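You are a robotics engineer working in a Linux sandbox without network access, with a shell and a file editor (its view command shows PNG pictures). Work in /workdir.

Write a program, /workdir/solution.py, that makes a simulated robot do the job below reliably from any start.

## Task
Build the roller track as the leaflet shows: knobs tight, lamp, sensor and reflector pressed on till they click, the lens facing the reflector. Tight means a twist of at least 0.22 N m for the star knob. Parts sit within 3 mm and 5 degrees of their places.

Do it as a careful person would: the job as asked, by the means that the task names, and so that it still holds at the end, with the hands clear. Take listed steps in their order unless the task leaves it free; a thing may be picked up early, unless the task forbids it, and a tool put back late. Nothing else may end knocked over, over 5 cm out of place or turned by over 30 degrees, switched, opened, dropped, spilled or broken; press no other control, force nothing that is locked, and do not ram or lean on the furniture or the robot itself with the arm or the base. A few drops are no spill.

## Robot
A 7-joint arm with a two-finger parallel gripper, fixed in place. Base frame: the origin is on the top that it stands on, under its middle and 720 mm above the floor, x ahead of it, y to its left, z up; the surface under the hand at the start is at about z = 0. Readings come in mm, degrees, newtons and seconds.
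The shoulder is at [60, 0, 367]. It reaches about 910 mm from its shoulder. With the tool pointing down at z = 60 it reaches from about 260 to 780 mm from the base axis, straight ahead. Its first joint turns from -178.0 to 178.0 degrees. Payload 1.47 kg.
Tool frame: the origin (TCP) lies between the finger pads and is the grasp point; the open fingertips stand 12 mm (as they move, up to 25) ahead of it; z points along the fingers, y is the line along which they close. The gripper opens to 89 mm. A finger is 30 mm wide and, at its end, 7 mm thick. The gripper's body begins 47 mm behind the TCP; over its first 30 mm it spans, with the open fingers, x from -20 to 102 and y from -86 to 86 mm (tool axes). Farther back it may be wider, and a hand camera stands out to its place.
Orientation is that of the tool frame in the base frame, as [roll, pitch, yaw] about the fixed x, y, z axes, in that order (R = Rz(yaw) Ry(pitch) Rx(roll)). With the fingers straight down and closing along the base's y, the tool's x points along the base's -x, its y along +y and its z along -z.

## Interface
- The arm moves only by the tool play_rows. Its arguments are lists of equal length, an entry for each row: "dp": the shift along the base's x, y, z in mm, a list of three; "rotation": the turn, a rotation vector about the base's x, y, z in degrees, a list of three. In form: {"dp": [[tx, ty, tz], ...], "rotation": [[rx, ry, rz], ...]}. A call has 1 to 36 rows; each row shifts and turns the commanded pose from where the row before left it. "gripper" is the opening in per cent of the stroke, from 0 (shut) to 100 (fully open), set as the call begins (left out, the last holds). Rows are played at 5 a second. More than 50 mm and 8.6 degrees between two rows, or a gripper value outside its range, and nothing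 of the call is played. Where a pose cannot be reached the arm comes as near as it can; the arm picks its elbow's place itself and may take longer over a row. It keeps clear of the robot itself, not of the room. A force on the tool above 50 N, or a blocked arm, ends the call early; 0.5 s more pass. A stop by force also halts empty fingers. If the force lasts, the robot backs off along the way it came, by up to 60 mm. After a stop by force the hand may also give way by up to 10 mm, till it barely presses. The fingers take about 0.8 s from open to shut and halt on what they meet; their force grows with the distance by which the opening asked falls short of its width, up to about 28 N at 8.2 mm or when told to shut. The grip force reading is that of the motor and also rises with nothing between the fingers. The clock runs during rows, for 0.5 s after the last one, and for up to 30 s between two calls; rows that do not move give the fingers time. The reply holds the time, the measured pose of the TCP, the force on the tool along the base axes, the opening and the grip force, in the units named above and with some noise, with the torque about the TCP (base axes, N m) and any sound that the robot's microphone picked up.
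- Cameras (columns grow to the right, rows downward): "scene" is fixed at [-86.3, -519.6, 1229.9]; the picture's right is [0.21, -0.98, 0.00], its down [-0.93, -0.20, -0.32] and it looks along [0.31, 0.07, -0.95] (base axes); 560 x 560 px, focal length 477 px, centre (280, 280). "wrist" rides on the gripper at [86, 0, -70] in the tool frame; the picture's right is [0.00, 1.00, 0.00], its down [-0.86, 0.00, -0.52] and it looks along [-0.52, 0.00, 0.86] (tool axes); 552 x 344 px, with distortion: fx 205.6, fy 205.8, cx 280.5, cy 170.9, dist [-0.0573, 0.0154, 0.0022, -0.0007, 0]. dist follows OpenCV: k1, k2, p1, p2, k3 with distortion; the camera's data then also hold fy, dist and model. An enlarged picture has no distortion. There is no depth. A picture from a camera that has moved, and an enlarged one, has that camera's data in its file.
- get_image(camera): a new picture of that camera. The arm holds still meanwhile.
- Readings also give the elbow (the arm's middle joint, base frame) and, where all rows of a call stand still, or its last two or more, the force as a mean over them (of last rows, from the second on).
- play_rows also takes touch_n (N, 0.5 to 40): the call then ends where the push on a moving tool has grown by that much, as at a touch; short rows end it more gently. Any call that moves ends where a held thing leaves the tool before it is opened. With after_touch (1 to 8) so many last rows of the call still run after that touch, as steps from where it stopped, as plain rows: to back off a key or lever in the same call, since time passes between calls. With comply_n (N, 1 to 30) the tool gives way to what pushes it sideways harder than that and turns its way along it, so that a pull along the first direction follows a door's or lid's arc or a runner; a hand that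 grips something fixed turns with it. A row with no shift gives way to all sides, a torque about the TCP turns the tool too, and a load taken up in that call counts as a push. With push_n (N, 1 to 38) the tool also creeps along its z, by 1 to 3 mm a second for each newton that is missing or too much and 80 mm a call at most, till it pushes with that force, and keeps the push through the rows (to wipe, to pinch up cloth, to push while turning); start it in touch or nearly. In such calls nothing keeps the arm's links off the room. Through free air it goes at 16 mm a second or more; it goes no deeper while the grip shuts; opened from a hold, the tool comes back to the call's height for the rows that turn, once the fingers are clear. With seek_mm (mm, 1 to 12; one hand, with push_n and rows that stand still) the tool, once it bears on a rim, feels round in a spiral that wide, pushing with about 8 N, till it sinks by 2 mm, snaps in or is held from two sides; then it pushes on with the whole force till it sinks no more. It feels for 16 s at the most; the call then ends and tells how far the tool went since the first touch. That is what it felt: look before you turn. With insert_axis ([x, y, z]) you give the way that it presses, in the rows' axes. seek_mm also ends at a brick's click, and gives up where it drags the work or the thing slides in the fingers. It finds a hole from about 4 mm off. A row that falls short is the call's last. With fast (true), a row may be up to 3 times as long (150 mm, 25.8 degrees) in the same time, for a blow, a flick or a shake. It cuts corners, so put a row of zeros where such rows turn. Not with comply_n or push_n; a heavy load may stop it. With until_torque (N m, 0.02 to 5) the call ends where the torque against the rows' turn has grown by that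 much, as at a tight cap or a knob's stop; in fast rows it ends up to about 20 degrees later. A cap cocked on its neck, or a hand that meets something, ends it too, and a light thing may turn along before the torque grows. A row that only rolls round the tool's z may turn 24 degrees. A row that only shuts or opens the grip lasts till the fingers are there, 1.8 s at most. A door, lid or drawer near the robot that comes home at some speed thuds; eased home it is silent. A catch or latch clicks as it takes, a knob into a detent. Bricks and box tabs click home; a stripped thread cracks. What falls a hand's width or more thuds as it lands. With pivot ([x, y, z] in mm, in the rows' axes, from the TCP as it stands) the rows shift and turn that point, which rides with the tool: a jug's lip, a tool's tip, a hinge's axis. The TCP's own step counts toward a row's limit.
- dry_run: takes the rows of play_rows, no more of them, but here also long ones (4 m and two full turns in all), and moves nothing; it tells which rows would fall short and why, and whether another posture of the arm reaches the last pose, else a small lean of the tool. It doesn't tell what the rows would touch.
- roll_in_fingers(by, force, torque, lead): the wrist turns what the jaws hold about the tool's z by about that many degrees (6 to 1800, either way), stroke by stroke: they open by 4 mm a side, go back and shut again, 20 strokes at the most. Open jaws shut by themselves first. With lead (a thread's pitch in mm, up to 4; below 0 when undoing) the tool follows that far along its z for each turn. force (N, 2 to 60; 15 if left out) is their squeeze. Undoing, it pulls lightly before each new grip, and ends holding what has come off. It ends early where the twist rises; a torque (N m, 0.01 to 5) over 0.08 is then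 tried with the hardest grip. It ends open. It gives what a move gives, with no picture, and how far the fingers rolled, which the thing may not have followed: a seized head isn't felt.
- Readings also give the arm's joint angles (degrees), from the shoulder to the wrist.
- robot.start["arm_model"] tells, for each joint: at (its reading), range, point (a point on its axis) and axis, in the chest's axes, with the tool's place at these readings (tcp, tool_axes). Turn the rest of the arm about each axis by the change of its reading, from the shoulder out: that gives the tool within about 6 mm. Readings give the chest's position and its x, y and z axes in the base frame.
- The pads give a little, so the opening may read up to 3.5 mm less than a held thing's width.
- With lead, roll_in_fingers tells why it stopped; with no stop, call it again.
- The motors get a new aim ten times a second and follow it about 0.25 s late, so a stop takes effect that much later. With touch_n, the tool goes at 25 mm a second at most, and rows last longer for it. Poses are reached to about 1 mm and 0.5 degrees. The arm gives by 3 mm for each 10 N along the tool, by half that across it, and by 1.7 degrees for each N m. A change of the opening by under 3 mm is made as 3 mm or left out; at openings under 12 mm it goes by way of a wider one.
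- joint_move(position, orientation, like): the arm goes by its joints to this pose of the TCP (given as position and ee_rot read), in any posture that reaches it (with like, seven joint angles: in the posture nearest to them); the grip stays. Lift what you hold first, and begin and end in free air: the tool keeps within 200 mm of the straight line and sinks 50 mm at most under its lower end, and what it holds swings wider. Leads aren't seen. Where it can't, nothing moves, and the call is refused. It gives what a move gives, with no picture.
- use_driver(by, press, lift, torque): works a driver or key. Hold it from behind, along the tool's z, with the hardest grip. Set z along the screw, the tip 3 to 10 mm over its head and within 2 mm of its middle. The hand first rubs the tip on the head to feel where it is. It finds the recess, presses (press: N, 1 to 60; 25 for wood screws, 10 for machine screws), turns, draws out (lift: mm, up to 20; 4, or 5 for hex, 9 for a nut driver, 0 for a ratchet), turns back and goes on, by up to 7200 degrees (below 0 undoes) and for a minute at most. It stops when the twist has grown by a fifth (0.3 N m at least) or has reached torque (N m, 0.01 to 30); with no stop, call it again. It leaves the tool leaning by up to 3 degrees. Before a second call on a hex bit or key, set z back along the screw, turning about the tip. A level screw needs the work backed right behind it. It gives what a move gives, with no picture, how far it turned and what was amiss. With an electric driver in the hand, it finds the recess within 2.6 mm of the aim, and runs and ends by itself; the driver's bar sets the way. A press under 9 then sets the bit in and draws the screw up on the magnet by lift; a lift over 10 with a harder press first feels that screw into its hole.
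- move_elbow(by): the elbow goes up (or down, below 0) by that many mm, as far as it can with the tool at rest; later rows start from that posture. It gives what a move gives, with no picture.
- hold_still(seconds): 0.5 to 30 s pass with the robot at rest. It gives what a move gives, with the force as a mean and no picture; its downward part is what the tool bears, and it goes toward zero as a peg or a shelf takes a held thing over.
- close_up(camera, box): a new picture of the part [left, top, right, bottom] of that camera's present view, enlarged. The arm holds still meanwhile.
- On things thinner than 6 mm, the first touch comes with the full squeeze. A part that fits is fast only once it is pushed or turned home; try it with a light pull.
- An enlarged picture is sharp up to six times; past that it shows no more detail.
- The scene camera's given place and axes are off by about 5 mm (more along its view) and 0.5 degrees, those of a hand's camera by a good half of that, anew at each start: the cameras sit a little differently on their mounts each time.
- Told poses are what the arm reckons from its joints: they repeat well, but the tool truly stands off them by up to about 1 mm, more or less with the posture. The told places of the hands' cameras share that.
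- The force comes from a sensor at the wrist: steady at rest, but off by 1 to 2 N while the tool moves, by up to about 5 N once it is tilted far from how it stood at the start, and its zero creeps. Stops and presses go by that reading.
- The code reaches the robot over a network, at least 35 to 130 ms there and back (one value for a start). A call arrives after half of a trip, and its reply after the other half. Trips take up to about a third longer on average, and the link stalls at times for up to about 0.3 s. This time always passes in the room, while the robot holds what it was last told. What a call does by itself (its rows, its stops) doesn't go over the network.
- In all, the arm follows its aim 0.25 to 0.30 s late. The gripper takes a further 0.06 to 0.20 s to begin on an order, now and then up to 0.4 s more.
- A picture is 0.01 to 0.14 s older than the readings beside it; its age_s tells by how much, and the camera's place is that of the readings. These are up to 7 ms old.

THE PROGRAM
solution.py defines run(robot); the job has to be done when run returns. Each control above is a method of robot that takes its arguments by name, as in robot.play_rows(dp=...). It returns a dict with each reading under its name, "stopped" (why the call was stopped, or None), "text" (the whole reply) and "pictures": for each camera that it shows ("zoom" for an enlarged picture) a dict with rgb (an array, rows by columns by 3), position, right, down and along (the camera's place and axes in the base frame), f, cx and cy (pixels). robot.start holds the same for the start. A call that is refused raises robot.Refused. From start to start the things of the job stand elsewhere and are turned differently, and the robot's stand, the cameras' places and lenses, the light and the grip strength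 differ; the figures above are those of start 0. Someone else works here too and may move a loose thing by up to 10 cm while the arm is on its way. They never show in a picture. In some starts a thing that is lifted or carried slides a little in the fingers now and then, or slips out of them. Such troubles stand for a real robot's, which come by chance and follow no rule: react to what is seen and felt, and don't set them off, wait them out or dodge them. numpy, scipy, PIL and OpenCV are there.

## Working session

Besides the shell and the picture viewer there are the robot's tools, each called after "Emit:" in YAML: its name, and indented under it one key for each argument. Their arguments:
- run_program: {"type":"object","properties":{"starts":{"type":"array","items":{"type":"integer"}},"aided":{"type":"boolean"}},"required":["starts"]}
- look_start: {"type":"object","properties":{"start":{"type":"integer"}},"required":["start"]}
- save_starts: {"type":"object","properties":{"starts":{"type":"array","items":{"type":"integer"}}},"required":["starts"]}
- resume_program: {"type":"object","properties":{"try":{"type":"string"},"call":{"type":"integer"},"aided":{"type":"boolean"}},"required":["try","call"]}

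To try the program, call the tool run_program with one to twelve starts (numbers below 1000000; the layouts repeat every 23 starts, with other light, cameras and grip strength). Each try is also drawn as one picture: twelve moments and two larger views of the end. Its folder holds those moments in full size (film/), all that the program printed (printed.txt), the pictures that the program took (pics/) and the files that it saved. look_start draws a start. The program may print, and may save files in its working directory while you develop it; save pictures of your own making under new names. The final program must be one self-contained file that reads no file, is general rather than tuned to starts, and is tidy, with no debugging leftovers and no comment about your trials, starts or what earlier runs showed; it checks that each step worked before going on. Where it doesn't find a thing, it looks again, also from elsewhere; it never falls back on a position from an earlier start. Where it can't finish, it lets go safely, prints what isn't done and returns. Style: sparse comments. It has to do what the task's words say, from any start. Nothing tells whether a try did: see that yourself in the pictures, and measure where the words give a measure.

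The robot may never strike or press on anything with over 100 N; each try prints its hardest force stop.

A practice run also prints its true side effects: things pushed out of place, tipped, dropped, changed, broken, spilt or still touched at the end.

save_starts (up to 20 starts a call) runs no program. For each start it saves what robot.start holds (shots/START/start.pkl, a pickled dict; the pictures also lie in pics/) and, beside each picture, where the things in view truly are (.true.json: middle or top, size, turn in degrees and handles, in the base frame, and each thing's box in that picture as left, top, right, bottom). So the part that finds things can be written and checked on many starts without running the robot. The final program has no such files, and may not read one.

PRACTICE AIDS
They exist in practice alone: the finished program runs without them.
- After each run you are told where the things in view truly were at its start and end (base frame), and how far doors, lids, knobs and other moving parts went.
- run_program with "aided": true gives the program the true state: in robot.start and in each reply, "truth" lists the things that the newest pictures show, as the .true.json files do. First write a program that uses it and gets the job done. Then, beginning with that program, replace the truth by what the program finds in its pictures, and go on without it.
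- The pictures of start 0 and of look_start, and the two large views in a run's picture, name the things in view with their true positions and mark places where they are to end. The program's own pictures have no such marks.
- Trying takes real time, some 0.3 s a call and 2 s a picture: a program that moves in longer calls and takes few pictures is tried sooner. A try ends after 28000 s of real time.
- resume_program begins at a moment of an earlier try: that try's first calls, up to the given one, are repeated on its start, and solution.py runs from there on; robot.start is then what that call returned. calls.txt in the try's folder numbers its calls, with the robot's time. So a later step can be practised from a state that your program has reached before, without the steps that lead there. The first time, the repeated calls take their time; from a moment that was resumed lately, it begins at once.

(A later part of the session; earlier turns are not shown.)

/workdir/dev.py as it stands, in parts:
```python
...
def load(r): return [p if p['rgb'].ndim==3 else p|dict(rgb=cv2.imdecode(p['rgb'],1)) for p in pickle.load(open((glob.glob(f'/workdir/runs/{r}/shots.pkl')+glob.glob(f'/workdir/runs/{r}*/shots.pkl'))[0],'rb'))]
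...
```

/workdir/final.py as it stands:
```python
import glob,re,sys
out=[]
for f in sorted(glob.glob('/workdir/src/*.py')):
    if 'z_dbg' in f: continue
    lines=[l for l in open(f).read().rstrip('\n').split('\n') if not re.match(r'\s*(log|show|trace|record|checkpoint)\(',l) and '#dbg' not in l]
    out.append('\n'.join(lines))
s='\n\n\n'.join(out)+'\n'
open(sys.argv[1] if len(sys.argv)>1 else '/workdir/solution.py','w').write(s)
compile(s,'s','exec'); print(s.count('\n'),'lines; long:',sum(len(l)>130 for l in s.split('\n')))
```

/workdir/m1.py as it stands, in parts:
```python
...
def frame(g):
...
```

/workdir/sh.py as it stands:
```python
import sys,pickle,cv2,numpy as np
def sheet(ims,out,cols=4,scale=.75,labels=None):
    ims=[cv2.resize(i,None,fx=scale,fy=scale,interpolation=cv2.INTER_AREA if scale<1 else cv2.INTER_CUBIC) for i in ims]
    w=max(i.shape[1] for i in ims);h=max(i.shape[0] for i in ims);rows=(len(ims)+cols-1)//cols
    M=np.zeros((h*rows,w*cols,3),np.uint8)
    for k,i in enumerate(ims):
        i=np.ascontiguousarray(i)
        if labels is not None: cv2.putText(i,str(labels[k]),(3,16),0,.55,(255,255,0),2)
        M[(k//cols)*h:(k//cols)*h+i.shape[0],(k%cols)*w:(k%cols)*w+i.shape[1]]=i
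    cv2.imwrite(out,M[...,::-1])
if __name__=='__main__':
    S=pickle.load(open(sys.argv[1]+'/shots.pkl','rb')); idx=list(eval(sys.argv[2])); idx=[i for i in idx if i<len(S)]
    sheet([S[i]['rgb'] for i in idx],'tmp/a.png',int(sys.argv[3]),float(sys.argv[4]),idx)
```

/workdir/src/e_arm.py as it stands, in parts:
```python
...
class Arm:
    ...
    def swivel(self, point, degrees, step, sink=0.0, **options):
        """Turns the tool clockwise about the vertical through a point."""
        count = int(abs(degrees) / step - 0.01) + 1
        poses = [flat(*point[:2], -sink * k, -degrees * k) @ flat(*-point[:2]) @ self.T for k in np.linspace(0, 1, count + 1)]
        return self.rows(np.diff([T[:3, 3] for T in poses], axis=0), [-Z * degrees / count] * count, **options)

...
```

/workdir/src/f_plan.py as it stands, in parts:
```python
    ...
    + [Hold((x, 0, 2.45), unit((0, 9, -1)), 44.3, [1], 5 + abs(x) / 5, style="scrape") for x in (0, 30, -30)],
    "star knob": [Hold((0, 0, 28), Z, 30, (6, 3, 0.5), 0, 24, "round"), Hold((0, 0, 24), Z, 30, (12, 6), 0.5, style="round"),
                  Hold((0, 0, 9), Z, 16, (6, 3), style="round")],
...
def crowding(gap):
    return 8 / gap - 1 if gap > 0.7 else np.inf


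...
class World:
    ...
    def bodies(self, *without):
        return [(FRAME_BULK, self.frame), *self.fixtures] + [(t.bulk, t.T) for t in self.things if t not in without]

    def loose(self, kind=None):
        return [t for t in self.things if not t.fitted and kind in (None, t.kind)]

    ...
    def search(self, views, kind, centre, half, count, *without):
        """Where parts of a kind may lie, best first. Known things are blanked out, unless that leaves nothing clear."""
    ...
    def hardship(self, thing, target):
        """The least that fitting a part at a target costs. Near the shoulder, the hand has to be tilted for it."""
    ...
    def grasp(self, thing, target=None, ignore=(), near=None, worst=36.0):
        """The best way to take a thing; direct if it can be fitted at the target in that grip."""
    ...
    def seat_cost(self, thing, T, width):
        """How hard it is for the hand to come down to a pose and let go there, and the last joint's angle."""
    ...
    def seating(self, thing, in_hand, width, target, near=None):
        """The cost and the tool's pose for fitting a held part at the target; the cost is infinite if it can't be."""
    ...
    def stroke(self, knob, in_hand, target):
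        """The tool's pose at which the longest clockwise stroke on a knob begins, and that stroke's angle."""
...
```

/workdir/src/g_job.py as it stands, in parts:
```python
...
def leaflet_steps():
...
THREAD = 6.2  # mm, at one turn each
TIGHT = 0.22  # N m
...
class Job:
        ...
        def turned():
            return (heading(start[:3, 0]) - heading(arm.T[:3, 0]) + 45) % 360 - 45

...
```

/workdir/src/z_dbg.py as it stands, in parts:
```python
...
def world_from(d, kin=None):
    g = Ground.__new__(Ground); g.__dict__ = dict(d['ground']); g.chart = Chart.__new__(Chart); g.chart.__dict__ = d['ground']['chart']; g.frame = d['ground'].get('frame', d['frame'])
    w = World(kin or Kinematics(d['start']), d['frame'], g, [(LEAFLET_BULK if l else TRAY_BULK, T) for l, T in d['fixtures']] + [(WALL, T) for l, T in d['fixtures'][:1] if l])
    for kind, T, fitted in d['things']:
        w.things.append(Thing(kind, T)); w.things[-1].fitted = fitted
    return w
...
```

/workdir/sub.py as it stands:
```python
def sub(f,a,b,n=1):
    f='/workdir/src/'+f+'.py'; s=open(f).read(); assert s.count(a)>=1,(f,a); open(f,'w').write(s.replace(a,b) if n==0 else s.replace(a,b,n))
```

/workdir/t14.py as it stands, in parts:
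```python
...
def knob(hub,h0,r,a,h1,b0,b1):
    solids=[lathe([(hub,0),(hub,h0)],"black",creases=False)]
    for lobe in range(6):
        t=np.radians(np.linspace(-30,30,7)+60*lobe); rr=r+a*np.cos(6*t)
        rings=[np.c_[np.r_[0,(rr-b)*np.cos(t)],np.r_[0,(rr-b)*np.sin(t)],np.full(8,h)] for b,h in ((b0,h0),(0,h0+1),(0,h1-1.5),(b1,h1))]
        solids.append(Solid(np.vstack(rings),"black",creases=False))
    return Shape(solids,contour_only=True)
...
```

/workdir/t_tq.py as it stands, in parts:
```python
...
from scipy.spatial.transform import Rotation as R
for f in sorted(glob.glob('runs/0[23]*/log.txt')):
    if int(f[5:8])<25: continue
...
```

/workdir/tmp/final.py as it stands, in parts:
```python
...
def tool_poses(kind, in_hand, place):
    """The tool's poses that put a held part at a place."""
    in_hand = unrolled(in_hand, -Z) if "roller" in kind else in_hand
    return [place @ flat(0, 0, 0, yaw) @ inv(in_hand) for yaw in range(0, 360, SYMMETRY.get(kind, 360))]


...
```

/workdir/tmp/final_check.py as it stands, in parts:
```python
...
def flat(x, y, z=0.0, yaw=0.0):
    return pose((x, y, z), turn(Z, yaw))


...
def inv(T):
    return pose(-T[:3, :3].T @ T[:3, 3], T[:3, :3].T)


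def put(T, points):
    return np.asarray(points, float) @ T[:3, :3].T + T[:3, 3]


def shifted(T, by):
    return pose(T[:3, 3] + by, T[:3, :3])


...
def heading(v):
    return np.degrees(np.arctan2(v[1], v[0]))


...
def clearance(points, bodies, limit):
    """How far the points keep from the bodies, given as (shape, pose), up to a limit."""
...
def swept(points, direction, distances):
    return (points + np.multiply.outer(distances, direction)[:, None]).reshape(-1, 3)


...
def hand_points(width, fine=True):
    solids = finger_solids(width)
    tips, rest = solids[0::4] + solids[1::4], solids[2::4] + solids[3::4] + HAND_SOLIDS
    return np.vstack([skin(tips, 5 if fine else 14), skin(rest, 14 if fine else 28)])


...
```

View /workdir/tmp/a.png

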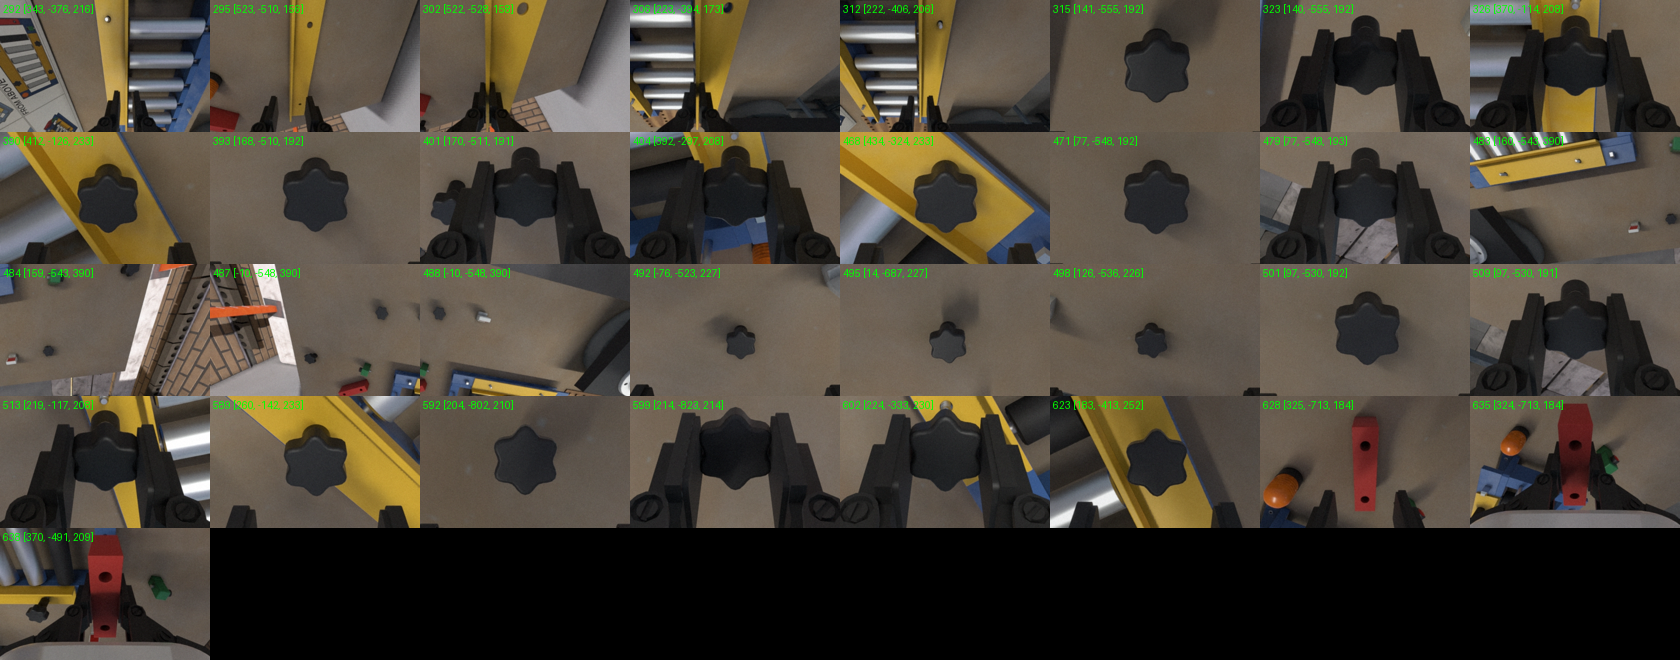

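```bash
cd /workdir && cat > t_kn.py <<'E'
from dev import *
import re
d=pickle.load(open('runs/029_start54/state11.pkl','rb')); w=world_from(d)
k=w.loose('star knob')[0]; st=leaflet_steps()[11]; target=w.frame@st.place; print(target[:3,3])
for T in (flat(190,-773,0,175),shifted(target,5*Z)):
    k.T=T; g=w.grasp(k,target); print('grasp',round(g.cost,1),g.direct,g.T[:3,2],g.hold.centre,inv(g.in_hand)[:3,3])
    start,span=w.stroke(k,g.in_hand,shifted(target,1.5*Z)); ax=target[:3,3]
    print(span,[round(float(clearance(put(flat(*ax[:2],0,-a)@flat(*-ax[:2])@start,hand_points(31)),w.bodies(k),7)),1) for a in range(0,span+1,15)])
tot=[]
for f in sorted(glob.glob('runs/0[23]*/log.txt')):
    if int(f[5:8])<25: continue
    s=open(f).read()
    for part in s.split('\nSTEP ')[1:]:
        if 'star knob' not in part.split('\n')[0] or 'TROUBLE' in part or 'twists' not in part: continue
        prev=None; acc=0; on=False; w_prev=0
        for line in part.split('\n'):
            if line.startswith('  touch'): on=True
            m=re.search(r' q\[.*',line); r=re.search(r' r\[([^\]]*)\].* w([\d.]+)/([\d.]+)',line)
            if not r: continue
            R=Rotation.from_euler('xyz',np.array(r[1].split(),float),degrees=True).as_matrix(); h=heading(R[:,1])
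            if on and prev is not None and float(r[3])>15 and w_prev>15: acc+=(prev-h+30)%360-30
            prev,w_prev=h,float(r[3])
        tot.append(acc/360)
print(len(tot),np.percentile(tot,[0,2,10,50,90,100]), np.sort(tot)[:6])
E
python3 t_kn.py
```

```text
[ 197.85 -380.31   55.  ]
grasp 2.2 True [ 0.13 -0.28 -0.95] [ 0.  0. 28.] [ 2.89 -5.   45.76]
240 [4.6, 5.5, 6.8, 7.0, 7.0, 7.0, 6.8, 5.5, 4.6, 3.4, 1.5, 0.2, 0.2, 0.2, 2.0, 4.9, 7.0]
grasp 0.5 True [ 0.  0. -1.] [ 0.  0. 28.] [ 0.   -0.01 46.67]
240 [4.5, 4.5, 4.5, 4.5, 7.0, 4.5, 4.5, 4.5, 4.5, 4.5, 4.5, 4.6, 4.6, 4.6, 4.6, 4.6, 7.0]
165 [6.06 6.07 6.08 6.09 6.11 6.15] [6.06 6.06 6.06 6.07 6.07 6.07]
```

```bash
cd /workdir && cp -r src src_bak12 && cat > t_kn2.py <<'E'
from dev import *
import sys,multiprocessing as mp
def one(r):
    out=[]
    for k in range(8,12):
        d=pickle.load(open(f'runs/{r}/state{k:02d}.pkl','rb')); w=world_from(d)
        target=w.frame@leaflet_steps()[k].place; row=[]
        for t in w.loose('star knob')[:2]:
            g=w.grasp(t,target,worst=14)
            if g is None: row.append('none'); continue
            start,span=w.stroke(t,g.in_hand,shifted(target,1.5*Z)) if g.direct else (None,0)
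            row.append(f'{g.cost:.1f}/{span}')
        out.append(f'h{w.hardship(t,target):.1f} '+' '.join(row))
    return r[4:]+' '+' | '.join(out)
if __name__=='__main__':
    with mp.Pool(2) as P: print('\n'.join(P.map(one,['029_start54','032_start82','028_start46','032_start81','026_start19','032_start83','029_start56'])))
E
timeout 100 python3 t_kn2.py
python3 - <<'E'
from sub import sub
sub('f_plan','''    def seat_cost(self, thing, T, width):
''','''    def seat_cost(self, thing, T, width, least_gap=0):
''')
sub('f_plan','''        points = swept(put(T, hand_points(round(width) + 10)), Z, [0, 12, 30])
        cramped''','''        gap = clearance(swept(put(T, hand_points(round(width) + 10)), Z, [0, 12, 30]), self.bodies(thing), 7)
        cramped''')
sub('f_plan','''        return crowding(1 + clearance(points, self.bodies(thing), 7)) / 3 + 1.5 * cramped, q[6]
''','''        return crowding(1 + gap) / 3 + 1.5 * cramped if gap > least_gap else np.inf, q[6]
''')
sub('f_plan','least_gap=0):','least_gap=-0.3):')
sub('f_plan','''        free = [self.seat_cost(knob, T, 34)[0] < 2 for T in poses] * 2
''','''        free = [self.seat_cost(knob, T, 34, 0.9)[0] < 2 for T in poses] * 2
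''')
sub('g_job','''        self.thing = None

    def holds''','''        self.thing, self.turned = None, 0

    def holds''')
sub('g_job','''        self.focus = target[:3, 3]
        cost, T = world.seating(''','''        self.focus, step.turned = target[:3, 3], 0
        cost, T = world.seating(''')
sub('g_job','''        """Screws the held knob down, stroke by stroke."""
        arm = self.arm
''','''        """Screws the held knob down, stroke by stroke. A stop before the thread's end counts only if a new grip meets it too."""
        arm, before = self.arm, step.turned
''')
sub('g_job','''        arm.swivel(axis, span - turned(), 8, push_n=5, comply_n=2, insert_axis=[0, 0, -1], until_torque=0.2)
''','''        used = turned()
        arm.swivel(axis, span - used, 8, push_n=5, comply_n=2, insert_axis=[0, 0, -1], until_torque=0.2)
        step.turned += turned() - used
''')
sub('g_job','''                if twists[-1] > 1.3 * TIGHT or sum(t > 1.1 * TIGHT for t in twists) > 1:
                    return
''','''                if twists[-1] > 1.3 * TIGHT or sum(t > 1.1 * TIGHT for t in twists) > 1:
                    if step.turned > 360 * (THREAD - 0.5) or 0 < before > step.turned - 20:
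                        return
                    break
''')
sub('g_job','''            left -= max(turned() - used, 20)
''','''            step.turned += turned() - used
            left -= max(turned() - used, 20)
''')
E
echo; timeout 100 python3 t_kn2.py; python3 - <<'E'
s=open('/workdir/t_kn.py').read(); exec(s[:s.index('tot=[]')])
E
```

```text
[ 197.85 -380.31   55.  ]
grasp 2.2 True [ 0.13 -0.28 -0.95] [ 0.  0. 28.] [ 2.89 -5.   45.76]
240 [4.6, 5.5, 6.8, 7.0, 7.0, 7.0, 6.8, 5.5, 4.6, 3.4, 1.5, 0.2, 0.2, 0.2, 2.0, 4.9, 7.0]
grasp 0.5 True [ 0.  0. -1.] [ 0.  0. 28.] [ 0.   -0.01 46.67]
240 [4.5, 4.5, 4.5, 4.5, 7.0, 4.5, 4.5, 4.5, 4.5, 4.5, 4.5, 4.6, 4.6, 4.6, 4.6, 4.6, 7.0]
multiprocessing.pool.RemoteTraceback: 
"""
Traceback (most recent call last):
  File "/workdir/t_kn2.py", line 6, in one
    d=pickle.load(open(f'runs/{r}/state{k:02d}.pkl','rb')); w=world_from(d)
                  ~~~~^^^^^^^^^^^^^^^^^^^^^^^^^^^^^^^^^^^
FileNotFoundError: [Errno 2] No such file or directory: 'runs/026_start19/state08.pkl'
"""

The above exception was the direct cause of the following exception:

Traceback (most recent call last):
  File "/workdir/t_kn2.py", line 16, in <module>
    with mp.Pool(2) as P: print('\n'.join(P.map(one,['029_start54','032_start82','028_start46','032_start81','026_start19','032_start83','029_start56'])))
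                                          ~~~~~^^^^^^^^^^^^^^^^^^^^^^^^^^^^^^^^^^^^^^^^^^^^^^^^^^^^^^^^^^^^^^^^^^^^^^^^^^^^^^^^^^^^^^^^^^^^^^^^^^^^^^^^^
FileNotFoundError: [Errno 2] No such file or directory: 'runs/026_start19/state08.pkl'
multiprocessing.pool.RemoteTraceback: 
"""
Traceback (most recent call last):
  File "/workdir/t_kn2.py", line 6, in one
    d=pickle.load(open(f'runs/{r}/state{k:02d}.pkl','rb')); w=world_from(d)
                  ~~~~^^^^^^^^^^^^^^^^^^^^^^^^^^^^^^^^^^^
FileNotFoundError: [Errno 2] No such file or directory: 'runs/026_start19/state08.pkl'
"""

The above exception was the direct cause of the following exception:

Traceback (most recent call last):
  File "/workdir/t_kn2.py", line 16, in <module>
    with mp.Pool(2) as P: print('\n'.join(P.map(one,['029_start54','032_start82','028_start46','032_start81','026_start19','032_start83','029_start56'])))
                                          ~~~~~^^^^^^^^^^^^^^^^^^^^^^^^^^^^^^^^^^^^^^^^^^^^^^^^^^^^^^^^^^^^^^^^^^^^^^^^^^^^^^^^^^^^^^^^^^^^^^^^^^^^^^^^^
FileNotFoundError: [Errno 2] No such file or directory: 'runs/026_start19/state08.pkl'
```

```bash
cd /workdir && cp src_bak12/f_plan.py src/f_plan.py && sed -i "s/'026_start19'/'030_start65'/" t_kn2.py && timeout 60 python3 t_kn2.py 2>&1 | tail -8
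python3 - <<'E'
from sub import sub
sub('f_plan','''        step = 360 // len(poses)
        free = [self.seat_cost(knob, T, 34)[0] < 2 for T in poses] * 2
''','''        step, bodies = 360 // len(poses), self.bodies(knob)
        free = [clearance(put(T, hand_points(30)), bodies, 2) > 1.5 and self.seat_cost(knob, T, 34)[0] < 2 for T in poses] * 2
''')
sub('g_job','''or 0 < before > step.turned - 20:''','''or (before and step.turned < before + 45):''')
E
echo; timeout 60 python3 t_kn2.py 2>&1 | tail -8; python3 - <<'E'
s=open('/workdir/t_kn.py').read(); exec(s[:s.index('tot=[]')])
E
```

```text
start54 h0.0 -0.1/240 0.0/240 | h0.0 -0.1/240 2.5/240 | h0.0 3.7/180 9.5/0 | h0.0 9.5/0
start82 h0.0 0.3/240 -0.1/240 | h0.0 0.3/240 -0.1/240 | h3.6 -0.1/120 -0.1/120 | h0.0 0.3/240
start46 h0.0 -0.1/240 0.1/240 | h0.0 -0.1/240 0.1/240 | h0.0 0.1/240 -0.1/240 | h0.0 -0.1/240
start81 h0.0 3.5/120 0.3/240 | h0.0 3.5/120 0.3/240 | h3.6 0.4/120 -0.1/120 | h3.6 -0.1/120
start65 h0.0 1.6/240 0.7/240 | h0.0 1.6/240 0.2/240 | h0.0 1.6/240 -0.0/240 | h2.7 -0.1/60
start83 h0.0 0.1/240 1.2/240 | h0.0 0.1/240 0.2/240 | h0.0 0.2/240 2.4/240 | h0.0 2.4/240
start56 h0.0 4.0/240 0.8/240 | h0.0 4.0/240 -0.1/240 | h0.0 4.7/60 -0.1/240 | h0.0 3.7/120

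start54 h0.0 -0.1/240 0.0/240 | h0.0 -0.1/240 2.5/240 | h0.0 3.7/180 9.5/0 | h0.0 9.5/0
start82 h0.0 0.3/240 -0.1/240 | h0.0 0.3/240 -0.1/240 | h4.0 0.1/60 -0.1/60 | h0.0 0.3/240
start46 h0.0 -0.1/240 0.1/240 | h0.0 -0.1/240 0.1/240 | h0.0 0.1/240 -0.1/240 | h0.0 -0.1/240
start81 h0.0 3.5/120 0.3/240 | h0.0 3.5/120 0.3/240 | h4.0 0.5/120 -0.1/60 | h4.0 -0.1/60
start65 h0.0 1.8/180 0.8/240 | h0.0 1.8/180 0.2/240 | h0.0 2.1/120 -0.0/240 | h3.0 -0.1/120
start83 h0.0 0.1/240 1.3/240 | h0.0 0.1/240 0.2/240 | h0.0 0.2/240 2.4/240 | h0.0 2.4/240
start56 h0.0 4.6/240 0.9/240 | h0.0 4.5/240 -0.1/240 | h0.0 4.7/60 -0.1/240 | h0.0 3.7/120
[ 197.85 -380.31   55.  ]
grasp 2.2 True [ 0.13 -0.28 -0.95] [ 0.  0. 28.] [ 2.89 -5.   45.76]
120 [4.6, 5.5, 6.8, 7.0, 7.0, 7.0, 6.8, 5.5, 4.6]
grasp 0.5 True [ 0.  0. -1.] [ 0.  0. 28.] [ 0.   -0.01 46.67]
240 [4.5, 4.5, 4.5, 4.5, 7.0, 4.5, 4.5, 4.5, 4.5, 4.5, 4.5, 4.6, 4.6, 4.6, 4.6, 4.6, 7.0]
```

```bash
cd /workdir && python3 - <<'E'
from sub import sub
sub('f_plan','''        poses = tool_poses(knob.kind, in_hand, target)[::-1]
''','''        poses = tool_poses(knob.kind, in_hand, shifted(target, 1.5 * Z))[::-1]
''')
sub('g_job','''        target = self.world.frame @ step.place
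        axis = target[:3, 3]
        start, span = self.world.stroke(self.held, self.grasp.in_hand, shifted(target, 1.5 * Z))
''','''        target = self.world.frame @ step.place
        axis = target[:3, 3]
        start, span = self.world.stroke(self.held, self.grasp.in_hand, target)
''')
E
sed -i 's/shifted(target,1.5\*Z)/target/' t_kn2.py t_kn.py; timeout 60 python3 t_kn2.py 2>&1 | tail -8; python3 - <<'E'
s=open('/workdir/t_kn.py').read(); exec(s[:s.index('tot=[]')])
E
python3 final.py; python3 lint.py solution.py; diff tmp/final_v4.py solution.py; grep -n "def tighten" -A48 solution.py
```

```text
start54 h0.0 -0.1/240 0.0/240 | h0.0 -0.1/240 2.5/240 | h0.0 3.2/60 9.5/0 | h0.0 9.5/0
start82 h0.0 0.3/240 -0.1/240 | h0.0 0.3/240 -0.1/240 | h3.6 -0.1/120 -0.1/120 | h0.0 0.3/240
start46 h0.0 -0.1/240 0.1/240 | h0.0 -0.1/240 0.1/240 | h0.0 0.1/240 -0.1/240 | h0.0 -0.1/240
start81 h0.0 3.5/120 0.3/240 | h0.0 3.5/120 0.3/240 | h3.6 0.4/120 -0.1/120 | h3.6 -0.1/120
start65 h0.0 1.6/180 0.7/240 | h0.0 1.6/180 0.2/240 | h0.0 1.6/120 -0.0/240 | h2.7 -0.1/60
start83 h0.0 0.1/240 1.2/240 | h0.0 0.1/240 0.2/240 | h0.0 0.2/240 2.4/240 | h0.0 2.4/240
start56 h0.0 4.0/240 0.8/240 | h0.0 4.0/240 -0.1/240 | h0.0 4.7/60 -0.1/240 | h0.0 3.7/120
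[ 197.85 -380.31   55.  ]
grasp 2.2 True [ 0.13 -0.28 -0.95] [ 0.  0. 28.] [ 2.89 -5.   45.76]
120 [4.6, 5.5, 6.8, 7.0, 7.0, 7.0, 6.8, 5.5, 4.6]
grasp 0.5 True [ 0.  0. -1.] [ 0.  0. 28.] [ 0.   -0.01 46.67]
240 [4.5, 4.5, 4.5, 4.5, 7.0, 4.5, 4.5, 4.5, 4.5, 4.5, 4.5, 4.6, 4.6, 4.6, 4.6, 4.6, 7.0]
2247 lines; long: 0
unused def run
undefined set()
1542,1544c1542,1544
<         poses = tool_poses(knob.kind, in_hand, target)[::-1]
<         step = 360 // len(poses)
<         free = [self.seat_cost(knob, T, 34)[0] < 2 for T in poses] * 2
---
>         poses = tool_poses(knob.kind, in_hand, shifted(target, 1.5 * Z))[::-1]
>         step, bodies = 360 // len(poses), self.bodies(knob)
>         free = [clearance(put(T, hand_points(30)), bodies, 2) > 1.5 and self.seat_cost(knob, T, 34)[0] < 2 for T in poses] * 2
1636c1636
<         self.thing = None
---
>         self.thing, self.turned = None, 0
2058c2058
<         self.focus = target[:3, 3]
---
>         self.focus, step.turned = target[:3, 3], 0
2109,2110c2109,2110
<         """Screws the held knob down, stroke by stroke."""
<         arm = self.arm
---
>         """Screws the held knob down, stroke by stroke. A stop before the thread's end counts only if a new grip meets it too."""
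>         arm, before = self.arm, step.turned
2113c2113
<         start, span = self.world.stroke(self.held, self.grasp.in_hand, shifted(target, 1.5 * Z))
---
>         start, span = self.world.stroke(self.held, self.grasp.in_hand, target)
2120c2120,2122
<         arm.swivel(axis, span - turned(), 8, push_n=5, comply_n=2, insert_axis=[0, 0, -1], until_torque=0.2)
---
>         used = turned()
>         arm.swivel(axis, span - used, 8, push_n=5, comply_n=2, insert_axis=[0, 0, -1], until_torque=0.2)
>         step.turned += turned() - used
2135c2137,2139
<                     return
---
>                     if step.turned > 360 * (THREAD - 0.5) or (before and step.turned < before + 45):
>                         return
>                     break
2138a2143
>             step.turned += turned() - used
2108:    def tighten(self, step):
2109-        """Screws the held knob down, stroke by stroke. A stop before the thread's end counts only if a new grip meets it too."""
2110-        arm, before = self.arm, step.turned
2111-        target = self.world.frame @ step.place
2112-        axis = target[:3, 3]
2113-        start, span = self.world.stroke(self.held, self.grasp.in_hand, target)
2114-        if not span:
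2115-            raise Trouble("there is no room to turn the knob")
2116-
2117-        def turned():
2118-            return (heading(start[:3, 0]) - heading(arm.T[:3, 0]) + 45) % 360 - 45
2119-
2120-        used = turned()
2121-        arm.swivel(axis, span - used, 8, push_n=5, comply_n=2, insert_axis=[0, 0, -1], until_torque=0.2)
2122-        step.turned += turned() - used
2123-        seated, twists, left = False, [], 360 * (THREAD + 3)
2124-        while left > 0:
2125-            used = turned()
2126-            if used > span - 42 or twists:
2127-                arm.grip(44)
2128-                arm.swivel(axis, -60 * round(used / 60), 22, fast=True)
2129-                used -= 60 * round(used / 60)
2130-                arm.follow([flat(*axis[:2], 0, -used) @ flat(*-axis[:2]) @ start], 10)
2131-                arm.grip(0)
2132-                if not 26 < arm.width < 37:
2133-                    raise Trouble("the knob came off")
2134-            if seated:
2135-                twists.append(self.twist_home(axis))
2136-                if twists[-1] > 1.3 * TIGHT or sum(t > 1.1 * TIGHT for t in twists) > 1:
2137-                    if step.turned > 360 * (THREAD - 0.5) or (before and step.turned < before + 45):
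2138-                        return
2139-                    break
2140-                seated = twists[-1] > 0.1
2141-            else:
2142-                seated = arm.swivel(axis, span - used, 8, span / 360, until_torque=0.12) or arm.twist > 0.1
2143-            step.turned += turned() - used
2144-            left -= max(turned() - used, 20)
2145-        self.release()
2146-        raise Trouble("the knob doesn't get tight")
2147-
2148-    def choose(self, step):
2149-        """The loose part that is best taken for a step."""
2150-        world, best, worst = self.world, None, np.inf
2151-        things = sorted(world.loose(step.kind), key=lambda t: norm(t.centre - self.arm.T[:3, 3]))
2152-        if not things:
2153-            raise Trouble(f"the {step.kind} isn't in sight")
2154-        for thing in [t for t in things if world.in_frame(t)] or things:
2155-            grasp = len(things) > 1 and world.grasp(thing, world.frame @ step.place, worst=min(worst, 12))
2156-            cost = grasp.cost if grasp else 50 + len(thing.failed)
```

```bash
cd /workdir && cp solution.py tmp/final_v5.py && python3 lint.py solution.py; diff tmp/final_v4.py solution.py; wc solution.py
```

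```text
unused def run
undefined set()
1542,1544c1542,1544
<         poses = tool_poses(knob.kind, in_hand, target)[::-1]
<         step = 360 // len(poses)
<         free = [self.seat_cost(knob, T, 34)[0] < 2 for T in poses] * 2
---
>         poses = tool_poses(knob.kind, in_hand, shifted(target, 1.5 * Z))[::-1]
>         step, bodies = 360 // len(poses), self.bodies(knob)
>         free = [clearance(put(T, hand_points(30)), bodies, 2) > 1.5 and self.seat_cost(knob, T, 34)[0] < 2 for T in poses] * 2
1636c1636
<         self.thing = None
---
>         self.thing, self.turned = None, 0
2058c2058
<         self.focus = target[:3, 3]
---
>         self.focus, step.turned = target[:3, 3], 0
2109,2110c2109,2110
<         """Screws the held knob down, stroke by stroke."""
<         arm = self.arm
---
>         """Screws the held knob down, stroke by stroke. A stop before the thread's end counts only if a new grip meets it too."""
>         arm, before = self.arm, step.turned
2113c2113
<         start, span = self.world.stroke(self.held, self.grasp.in_hand, shifted(target, 1.5 * Z))
---
>         start, span = self.world.stroke(self.held, self.grasp.in_hand, target)
2120c2120,2122
<         arm.swivel(axis, span - turned(), 8, push_n=5, comply_n=2, insert_axis=[0, 0, -1], until_torque=0.2)
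---
>         used = turned()
>         arm.swivel(axis, span - used, 8, push_n=5, comply_n=2, insert_axis=[0, 0, -1], until_torque=0.2)
>         step.turned += turned() - used
2135c2137,2139
<                     return
---
>                     if step.turned > 360 * (THREAD - 0.5) or (before and step.turned < before + 45):
>                         return
>                     break
2138a2143
>             step.turned += turned() - used
  2247  14360 114109 solution.py
```

Emit:
run_program:
  starts: [114,115,116,117,119,120,121,123]

```text
start 114: the program ran to its end; ended at 1467 s after 847 calls; force stops 0; side effects: none; picture: runs/045_start114/film.png
truly, at the start (base frame, mm): steel roller middle [245.0, 695.0, 21.0], turned -90.0 degrees; steel roller middle [245.0, 633.0, 21.0], turned -90.0 degrees; steel roller middle [245.0, 571.0, 21.0], turned -90.0 degrees; steel roller middle [401.0, 695.0, 21.0], turned -90.0 degrees; steel roller middle [401.0, 633.0, 21.0], turned -90.0 degrees; brake roller middle [440.0, 380.0, 15.0], turned 5.0 degrees; guide rail middle [269.0, 277.0, 11.0], turned -84.0 degrees; guide rail middle [444.0, -52.0, 11.0], turned -93.0 degrees; end stop middle [341.0, 22.0, 23.0], turned 32.0 degrees; star knob middle [248.0, -110.0, 18.0], turned 69.0 degrees; star knob middle [189.0, -97.0, 18.0], turned 70.0 degrees; star knob middle [562.0, 113.0, 18.0], turned 26.0 degrees; star knob middle [457.0, 164.0, 18.0], turned -3.0 degrees; light sensor middle [75.0, 266.0, 25.0], turned 171.0 degrees; reflector middle [545.0, 34.0, 27.0], turned -93.0 degrees; signal lamp middle [358.0, -81.0, 26.0], turned -110.0 degrees
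truly, at the end (base frame, mm): steel roller middle [284.0, 284.0, 44.0], turned -90.0 degrees; steel roller middle [284.0, 387.0, 44.0], turned -90.0 degrees; steel roller middle [283.0, 439.0, 44.0], turned -90.0 degrees; steel roller middle [283.0, 232.0, 44.0], turned -90.0 degrees; steel roller middle [283.0, 335.0, 44.0], turned -90.0 degrees; brake roller middle [284.0, 179.0, 44.0], turned -90.0 degrees; guide rail middle [204.0, 311.0, 63.0], turned 90.0 degrees; guide rail middle [364.0, 311.0, 63.0], turned -90.0 degrees; end stop middle [284.0, 110.0, 75.0], turned -90.0 degrees; star knob middle [197.0, 400.0, 73.0], turned -79.0 degrees; star knob middle [197.0, 220.0, 73.0], turned -97.0 degrees; star knob middle [369.0, 220.0, 73.0], turned 10.0 degrees; star knob middle [369.0, 400.0, 73.0], turned 31.0 degrees; light sensor middle [198.0, 142.0, 77.0], turned -90.0 degrees; reflector middle [369.0, 142.0, 79.0], turned -90.0 degrees; signal lamp middle [369.0, 480.0, 78.0], turned -20.0 degrees

start 115: the program ran to its end; ended at 1409 s after 704 calls; force stops 0; side effects: none; picture: runs/045_start115/film.png
truly, at the start (base frame, mm): steel roller middle [63.0, -297.0, 15.0], turned 29.0 degrees; steel roller middle [195.0, -17.0, 21.0], turned -90.0 degrees; steel roller middle [195.0, -79.0, 21.0], turned -90.0 degrees; steel roller middle [428.0, 110.0, 15.0], turned 74.0 degrees; steel roller middle [351.0, -17.0, 21.0], turned -90.0 degrees; brake roller middle [351.0, -79.0, 21.0], turned -90.0 degrees; guide rail middle [356.0, -370.0, 11.0], turned -90.0 degrees; guide rail middle [422.0, -752.0, 11.0], turned -142.0 degrees; end stop middle [171.0, -669.0, 23.0], turned -72.0 degrees; star knob middle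 [233.0, -309.0, 18.0], turned -79.0 degrees; star knob middle [-42.0, -552.0, 18.0], turned 148.0 degrees; star knob middle [66.0, -405.0, 18.0], turned -145.0 degrees; star knob middle [76.0, -483.0, 18.0], turned 144.0 degrees; light sensor middle [232.0, -375.0, 25.0], turned -17.0 degrees; reflector middle [579.0, -490.0, 27.0], turned 94.0 degrees; signal lamp middle [244.0, -781.0, 26.0], turned -93.0 degrees
truly, at the end (base frame, mm): steel roller middle [234.0, -211.0, 44.0], turned 90.0 degrees; steel roller middle [233.0, -419.0, 44.0], turned -90.0 degrees; steel roller middle [234.0, -367.0, 44.0], turned -90.0 degrees; steel roller middle [233.0, -315.0, 44.0], turned -90.0 degrees; steel roller middle [234.0, -261.0, 44.0], turned -90.0 degrees; brake roller middle [233.0, -469.0, 44.0], turned -90.0 degrees; guide rail middle [153.0, -341.0, 63.0], turned 90.0 degrees; guide rail middle [313.0, -341.0, 63.0], turned -90.0 degrees; end stop middle [234.0, -540.0, 75.0], turned -90.0 degrees; star knob middle [147.0, -250.0, 73.0], turned -36.0 degrees; star knob middle [147.0, -430.0, 73.0], turned 131.0 degrees; star knob middle [319.0, -250.0, 73.0], turned -15.0 degrees; star knob middle [319.0, -430.0, 73.0], turned 142.0 degrees; light sensor middle [148.0, -508.0, 77.0], turned -90.0 degrees; reflector middle [319.0, -508.0, 79.0], turned -90.0 degrees; signal lamp middle [319.0, -170.0, 78.0], turned -19.0 degrees

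start 116: the program ran to its end; ended at 1382 s after 699 calls; force stops 0; side effects: none; picture: runs/045_start116/film.png
truly, at the start (base frame, mm): steel roller middle [245.0, 95.0, 21.0], turned -90.0 degrees; steel roller middle [245.0, 33.0, 21.0], turned -90.0 degrees; steel roller middle [245.0, -29.0, 21.0], turned -90.0 degrees; steel roller middle [552.0, 85.0, 15.0], turned -59.0 degrees; steel roller middle [386.0, 31.0, 21.0], turned 171.0 degrees; brake roller middle [297.0, -320.0, 15.0], turned 15.0 degrees; guide rail middle [422.0, -253.0, 11.0], turned -94.0 degrees; guide rail middle [466.0, -577.0, 11.0], turned -18.0 degrees; end stop middle [399.0, -744.0, 23.0], turned 178.0 degrees; star knob middle [428.0, -454.0, 18.0], turned 48.0 degrees; star knob middle [261.0, -648.0, 18.0], turned -145.0 degrees; star knob middle [236.0, -717.0, 18.0], turned 39.0 degrees; star knob middle [81.0, -757.0, 18.0], turned -48.0 degrees; light sensor middle [160.0, -450.0, 25.0], turned -138.0 degrees; reflector middle [257.0, -446.0, 27.0], turned 55.0 degrees; signal lamp middle [151.0, -600.0, 26.0], turned 85.0 degrees
truly, at the end (base frame, mm): steel roller middle [284.0, -368.0, 44.0], turned -90.0 degrees; steel roller middle [284.0, -265.0, 44.0], turned -90.0 degrees; steel roller middle [284.0, -213.0, 44.0], turned -90.0 degrees; steel roller middle [284.0, -159.0, 44.0], turned -90.0 degrees; steel roller middle [283.0, -315.0, 44.0], turned 90.0 degrees; brake roller middle [283.0, -420.0, 44.0], turned 90.0 degrees; guide rail middle [203.0, -291.0, 63.0], turned 90.0 degrees; guide rail middle [363.0, -290.0, 63.0], turned -90.0 degrees; end stop middle [284.0, -491.0, 75.0], turned -90.0 degrees; star knob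 middle [369.0, -200.0, 73.0], turned 118.0 degrees; star knob middle [369.0, -380.0, 73.0], turned -139.0 degrees; star knob middle [197.0, -200.0, 73.0], turned -10.0 degrees; star knob middle [197.0, -380.0, 73.0], turned 10.0 degrees; light sensor middle [198.0, -458.0, 77.0], turned -90.0 degrees; reflector middle [369.0, -458.0, 79.0], turned -90.0 degrees; signal lamp middle [369.0, -120.0, 78.0], turned 160.0 degrees

start 117: the program ran to its end; ended at 1484 s after 757 calls; force stops 0; side effects: none; picture: runs/045_start117/film.png
truly, at the start (base frame, mm): steel roller middle [272.0, -78.0, 15.0], turned -87.0 degrees; steel roller middle [245.0, 33.0, 21.0], turned -90.0 degrees; steel roller middle [102.0, -248.0, 15.0], turned 179.0 degrees; steel roller middle [472.0, 168.0, 15.0], turned 70.0 degrees; steel roller middle [401.0, 33.0, 21.0], turned -90.0 degrees; brake roller middle [401.0, -29.0, 21.0], turned -90.0 degrees; guide rail middle [429.0, -247.0, 11.0], turned -101.0 degrees; guide rail middle [430.0, -579.0, 11.0], turned 93.0 degrees; end stop middle [278.0, -276.0, 23.0], turned 174.0 degrees; star knob middle [267.0, -786.0, 18.0], turned -71.0 degrees; star knob middle [268.0, -391.0, 18.0], turned 137.0 degrees; star knob middle [320.0, -554.0, 18.0], turned -137.0 degrees; star knob middle [76.0, -571.0, 18.0], turned -134.0 degrees; light sensor middle [566.0, -528.0, 25.0], turned 0.0 degrees; reflector middle [163.0, -557.0, 27.0], turned 2.0 degrees; signal lamp middle [205.0, -640.0, 26.0], turned 17.0 degrees
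truly, at the end (base frame, mm): steel roller middle [284.0, -316.0, 44.0], turned -90.0 degrees; steel roller middle [284.0, -265.0, 44.0], turned -90.0 degrees; steel roller middle [284.0, -159.0, 44.0], turned -90.0 degrees; steel roller middle [285.0, -212.0, 44.0], turned 90.0 degrees; steel roller middle [284.0, -367.0, 44.0], turned -90.0 degrees; brake roller middle [284.0, -419.0, 44.0], turned -90.0 degrees; guide rail middle [204.0, -291.0, 63.0], turned 90.0 degrees; guide rail middle [363.0, -291.0, 63.0], turned -90.0 degrees; end stop middle [284.0, -490.0, 75.0], turned -90.0 degrees; star knob middle [197.0, -380.0, 73.0], turned 28.0 degrees; star knob middle [369.0, -200.0, 73.0], turned -63.0 degrees; star knob middle [369.0, -380.0, 73.0], turned -138.0 degrees; star knob middle [197.0, -200.0, 73.0], turned -148.0 degrees; light sensor middle [198.0, -458.0, 77.0], turned -90.0 degrees; reflector middle [369.0, -458.0, 79.0], turned -90.0 degrees; signal lamp middle [369.0, -120.0, 78.0], turned 76.0 degrees
Looking again, because the fingers missed the guide rail.

start 119: the program ran to its end; ended at 1659 s after 852 calls; force stops 0; side effects: none; picture: runs/045_start119/film.png
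truly, at the start (base frame, mm): steel roller middle [245.0, 95.0, 21.0], turned -90.0 degrees; steel roller middle [58.0, -196.0, 15.0], turned -55.0 degrees; steel roller middle [324.0, -83.0, 15.0], turned 90.0 degrees; steel roller middle [420.0, 142.0, 20.0], turned 4.0 degrees; steel roller middle [401.0, 33.0, 21.0], turned -90.0 degrees; brake roller middle [287.0, -222.0, 15.0], turned -25.0 degrees; guide rail middle [428.0, -272.0, 11.0], turned -96.0 degrees; guide rail middle [431.0, -637.0, 11.0], turned -169.0 degrees; end stop middle [86.0, -664.0, 23.0], turned 82.0 degrees; star knob middle [106.0, -332.0, 18.0], turned 27.0 degrees; star knob middle [93.0, -475.0, 18.0], turned 107.0 degrees; star knob middle [312.0, -453.0, 18.0], turned -113.0 degrees; star knob middle [314.0, -354.0, 18.0], turned -129.0 degrees; light sensor middle [231.0, -725.0, 25.0], turned -108.0 degrees; reflector middle [232.0, -588.0, 27.0], turned -170.0 degrees; signal lamp middle [360.0, -766.0, 26.0], turned 22.0 degrees
truly, at the end (base frame, mm): steel roller middle [284.0, -317.0, 44.0], turned -90.0 degrees; steel roller middle [284.0, -213.0, 44.0], turned 90.0 degrees; steel roller middle [282.0, -369.0, 44.0], turned 90.0 degrees; steel roller middle [283.0, -160.0, 44.0], turned -90.0 degrees; steel roller middle [284.0, -265.0, 44.0], turned -90.0 degrees; brake roller middle [284.0, -421.0, 44.0], turned 90.0 degrees; guide rail middle [203.0, -291.0, 63.0], turned 90.0 degrees; guide rail middle [363.0, -291.0, 63.0], turned -90.0 degrees; end stop middle [284.0, -491.0, 75.0], turned 90.0 degrees; star knob middle [369.0, -200.0, 73.0], turned 179.0 degrees; star knob middle [369.0, -380.0, 73.0], turned 101.0 degrees; star knob middle [197.0, -380.0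, 73.0], turned -18.0 degrees; star knob middle [197.0, -200.0, 73.0], turned 166.0 degrees; light sensor middle [198.0, -458.0, 77.0], turned -90.0 degrees; reflector middle [369.0, -458.0, 79.0], turned -90.0 degrees; signal lamp middle [369.0, -120.0, 78.0], turned 28.0 degrees
Looking again, because the steel roller slipped out.
Looking again, because the brake roller slipped out.
Looking again, because the guide rail slipped out.

start 120: the program ran to its end; ended at 1328 s after 705 calls; force stops 0; side effects: none; picture: runs/045_start120/film.png
truly, at the start (base frame, mm): steel roller middle [245.0, 95.0, 21.0], turned -90.0 degrees; steel roller middle [245.0, 33.0, 21.0], turned -90.0 degrees; steel roller middle [89.0, -263.0, 15.0], turned 131.0 degrees; steel roller middle [401.0, 95.0, 21.0], turned -90.0 degrees; steel roller middle [401.0, 33.0, 21.0], turned -90.0 degrees; brake roller middle [401.0, -29.0, 21.0], turned -90.0 degrees; guide rail middle [420.0, -223.0, 11.0], turned -84.0 degrees; guide rail middle [500.0, -607.0, 11.0], turned -97.0 degrees; end stop middle [68.0, -621.0, 23.0], turned -170.0 degrees; star knob middle [424.0, -479.0, 18.0], turned -6.0 degrees; star knob middle [240.0, -549.0, 18.0], turned -53.0 degrees; star knob middle [134.0, -541.0, 18.0], turned 170.0 degrees; star knob middle [355.0, -726.0, 18.0], turned 155.0 degrees; light sensor middle [63.0, -358.0, 25.0], turned 84.0 degrees; reflector middle [127.0, -597.0, 27.0], turned -47.0 degrees; signal lamp middle [152.0, -482.0, 26.0], turned -64.0 degrees
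truly, at the end (base frame, mm): steel roller middle [284.0, -368.0, 44.0], turned -90.0 degrees; steel roller middle [283.0, -263.0, 44.0], turned -90.0 degrees; steel roller middle [284.0, -160.0, 44.0], turned -90.0 degrees; steel roller middle [284.0, -213.0, 44.0], turned -90.0 degrees; steel roller middle [284.0, -317.0, 44.0], turned -90.0 degrees; brake roller middle [284.0, -420.0, 44.0], turned -90.0 degrees; guide rail middle [204.0, -290.0, 63.0], turned 90.0 degrees; guide rail middle [363.0, -291.0, 63.0], turned -90.0 degrees; end stop middle [284.0, -491.0, 75.0], turned -90.0 degrees; star knob middle [369.0, -380.0, 73.0], turned 45.0 degrees; star knob middle [369.0, -200.0, 73.0], turned 53.0 degrees; star knob middle [197.0, -200.0, 73.0], turned 161.0 degrees; star knob middle [197.0, -380.0, 73.0], turned -95.0 degrees; light sensor middle [198.0, -458.0, 77.0], turned -90.0 degrees; reflector middle [369.0, -458.0, 79.0], turned -90.0 degrees; signal lamp middle [369.0, -120.0, 78.0], turned -34.0 degrees
Looking again, because the light sensor slipped out.

start 121: the program ran to its end; ended at 1315 s after 660 calls; force stops 0; side effects: none; picture: runs/045_start121/film.png
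truly, at the start (base frame, mm): steel roller middle [177.0, 170.0, 21.0], turned -45.0 degrees; steel roller middle [221.0, 126.0, 21.0], turned -45.0 degrees; steel roller middle [414.0, -28.0, 15.0], turned 10.0 degrees; steel roller middle [365.0, 412.0, 15.0], turned -79.0 degrees; steel roller middle [331.0, 236.0, 21.0], turned -45.0 degrees; brake roller middle [375.0, 192.0, 21.0], turned -45.0 degrees; guide rail middle [550.0, 75.0, 11.0], turned -42.0 degrees; guide rail middle [863.0, -80.0, 11.0], turned 116.0 degrees; end stop middle [381.0, -305.0, 23.0], turned 92.0 degrees; star knob middle [358.0, -172.0, 18.0], turned -160.0 degrees; star knob middle [514.0, -387.0, 18.0], turned 129.0 degrees; star knob middle [623.0, -448.0, 18.0], turned -120.0 degrees; star knob middle [658.0, -340.0, 18.0], turned -38.0 degrees; light sensor middle [734.0, -149.0, 25.0], turned -149.0 degrees; reflector middle [567.0, -158.0, 27.0], turned 53.0 degrees; signal lamp middle [736.0, -384.0, 26.0], turned -143.0 degrees
truly, at the end (base frame, mm): steel roller middle [531.0, -130.0, 44.0], turned -45.0 degrees; steel roller middle [458.0, -56.0, 44.0], turned -45.0 degrees; steel roller middle [385.0, 16.0, 44.0], turned 135.0 degrees; steel roller middle [421.0, -21.0, 44.0], turned -45.0 degrees; steel roller middle [495.0, -93.0, 44.0], turned -45.0 degrees; brake roller middle [569.0, -167.0, 44.0], turned -45.0 degrees; guide rail middle [534.0, -20.0, 63.0], turned -45.0 degrees; guide rail middle [420.0, -131.0, 63.0], turned 135.0 degrees; end stop middle [619.0, -217.0, 75.0], turned 135.0 degrees; star knob middle [473.0, 49.0, 73.0], turned -20.0 degrees; star knob middle [351.0, -73.0, 73.0], turned 134.0 degrees; star knob middle [479.0, -200.0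, 73.0], turned -107.0 degrees; star knob middle [600.0, -78.0, 73.0], turned -34.0 degrees; light sensor middle [535.0, -254.0, 77.0], turned -45.0 degrees; reflector middle [656.0, -133.0, 79.0], turned -45.0 degrees; signal lamp middle [416.0, 106.0, 78.0], turned -98.0 degrees
Looking again, because the fingers missed the steel roller.

start 123: the program ran to its end; ended at 1295 s after 688 calls; force stops 0; side effects: none; picture: runs/045_start123/film.png
truly, at the start (base frame, mm): steel roller middle [245.0, 95.0, 21.0], turned -90.0 degrees; steel roller middle [570.0, 132.0, 15.0], turned -42.0 degrees; steel roller middle [245.0, -29.0, 21.0], turned -90.0 degrees; steel roller middle [401.0, 95.0, 21.0], turned -90.0 degrees; steel roller middle [401.0, 33.0, 21.0], turned -90.0 degrees; brake roller middle [401.0, -29.0, 21.0], turned -90.0 degrees; guide rail middle [439.0, -311.0, 11.0], turned 86.0 degrees; guide rail middle [507.0, -633.0, 11.0], turned -114.0 degrees; end stop middle [283.0, -637.0, 23.0], turned 29.0 degrees; star knob middle [190.0, -773.0, 18.0], turned 175.0 degrees; star knob middle [116.0, -472.0, 18.0], turned -134.0 degrees; star knob middle [109.0, -573.0, 18.0], turned 106.0 degrees; star knob middle [264.0, -356.0, 18.0], turned -5.0 degrees; light sensor middle [196.0, -603.0, 25.0], turned 168.0 degrees; reflector middle [324.0, -421.0, 27.0], turned -7.0 degrees; signal lamp middle [356.0, -562.0, 26.0], turned 12.0 degrees
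truly, at the end (base frame, mm): steel roller middle [283.0, -368.0, 44.0], turned -90.0 degrees; steel roller middle [285.0, -212.0, 44.0], turned -90.0 degrees; steel roller middle [283.0, -265.0, 44.0], turned -90.0 degrees; steel roller middle [284.0, -315.0, 44.0], turned -90.0 degrees; steel roller middle [284.0, -159.0, 44.0], turned -90.0 degrees; brake roller middle [283.0, -421.0, 44.0], turned -90.0 degrees; guide rail middle [363.0, -291.0, 63.0], turned -90.0 degrees; guide rail middle [204.0, -291.0, 63.0], turned 90.0 degrees; end stop middle [283.0, -491.0, 75.0], turned 90.0 degrees; star knob middle [197.0, -380.0, 73.0], turned -91.0 degrees; star knob middle [369.0, -200.0, 73.0], turned -1.0 degrees; star knob middle [369.0, -380.0, 73.0], turned 98.0 degrees; star knob middle [197.0, -200.0, 73.0], turned -80.0 degrees; light sensor middle [198.0, -458.0, 77.0], turned -90.0 degrees; reflector middle [369.0, -458.0, 79.0], turned -90.0 degrees; signal lamp middle [369.0, -120.0, 78.0], turned 57.0 degrees
```

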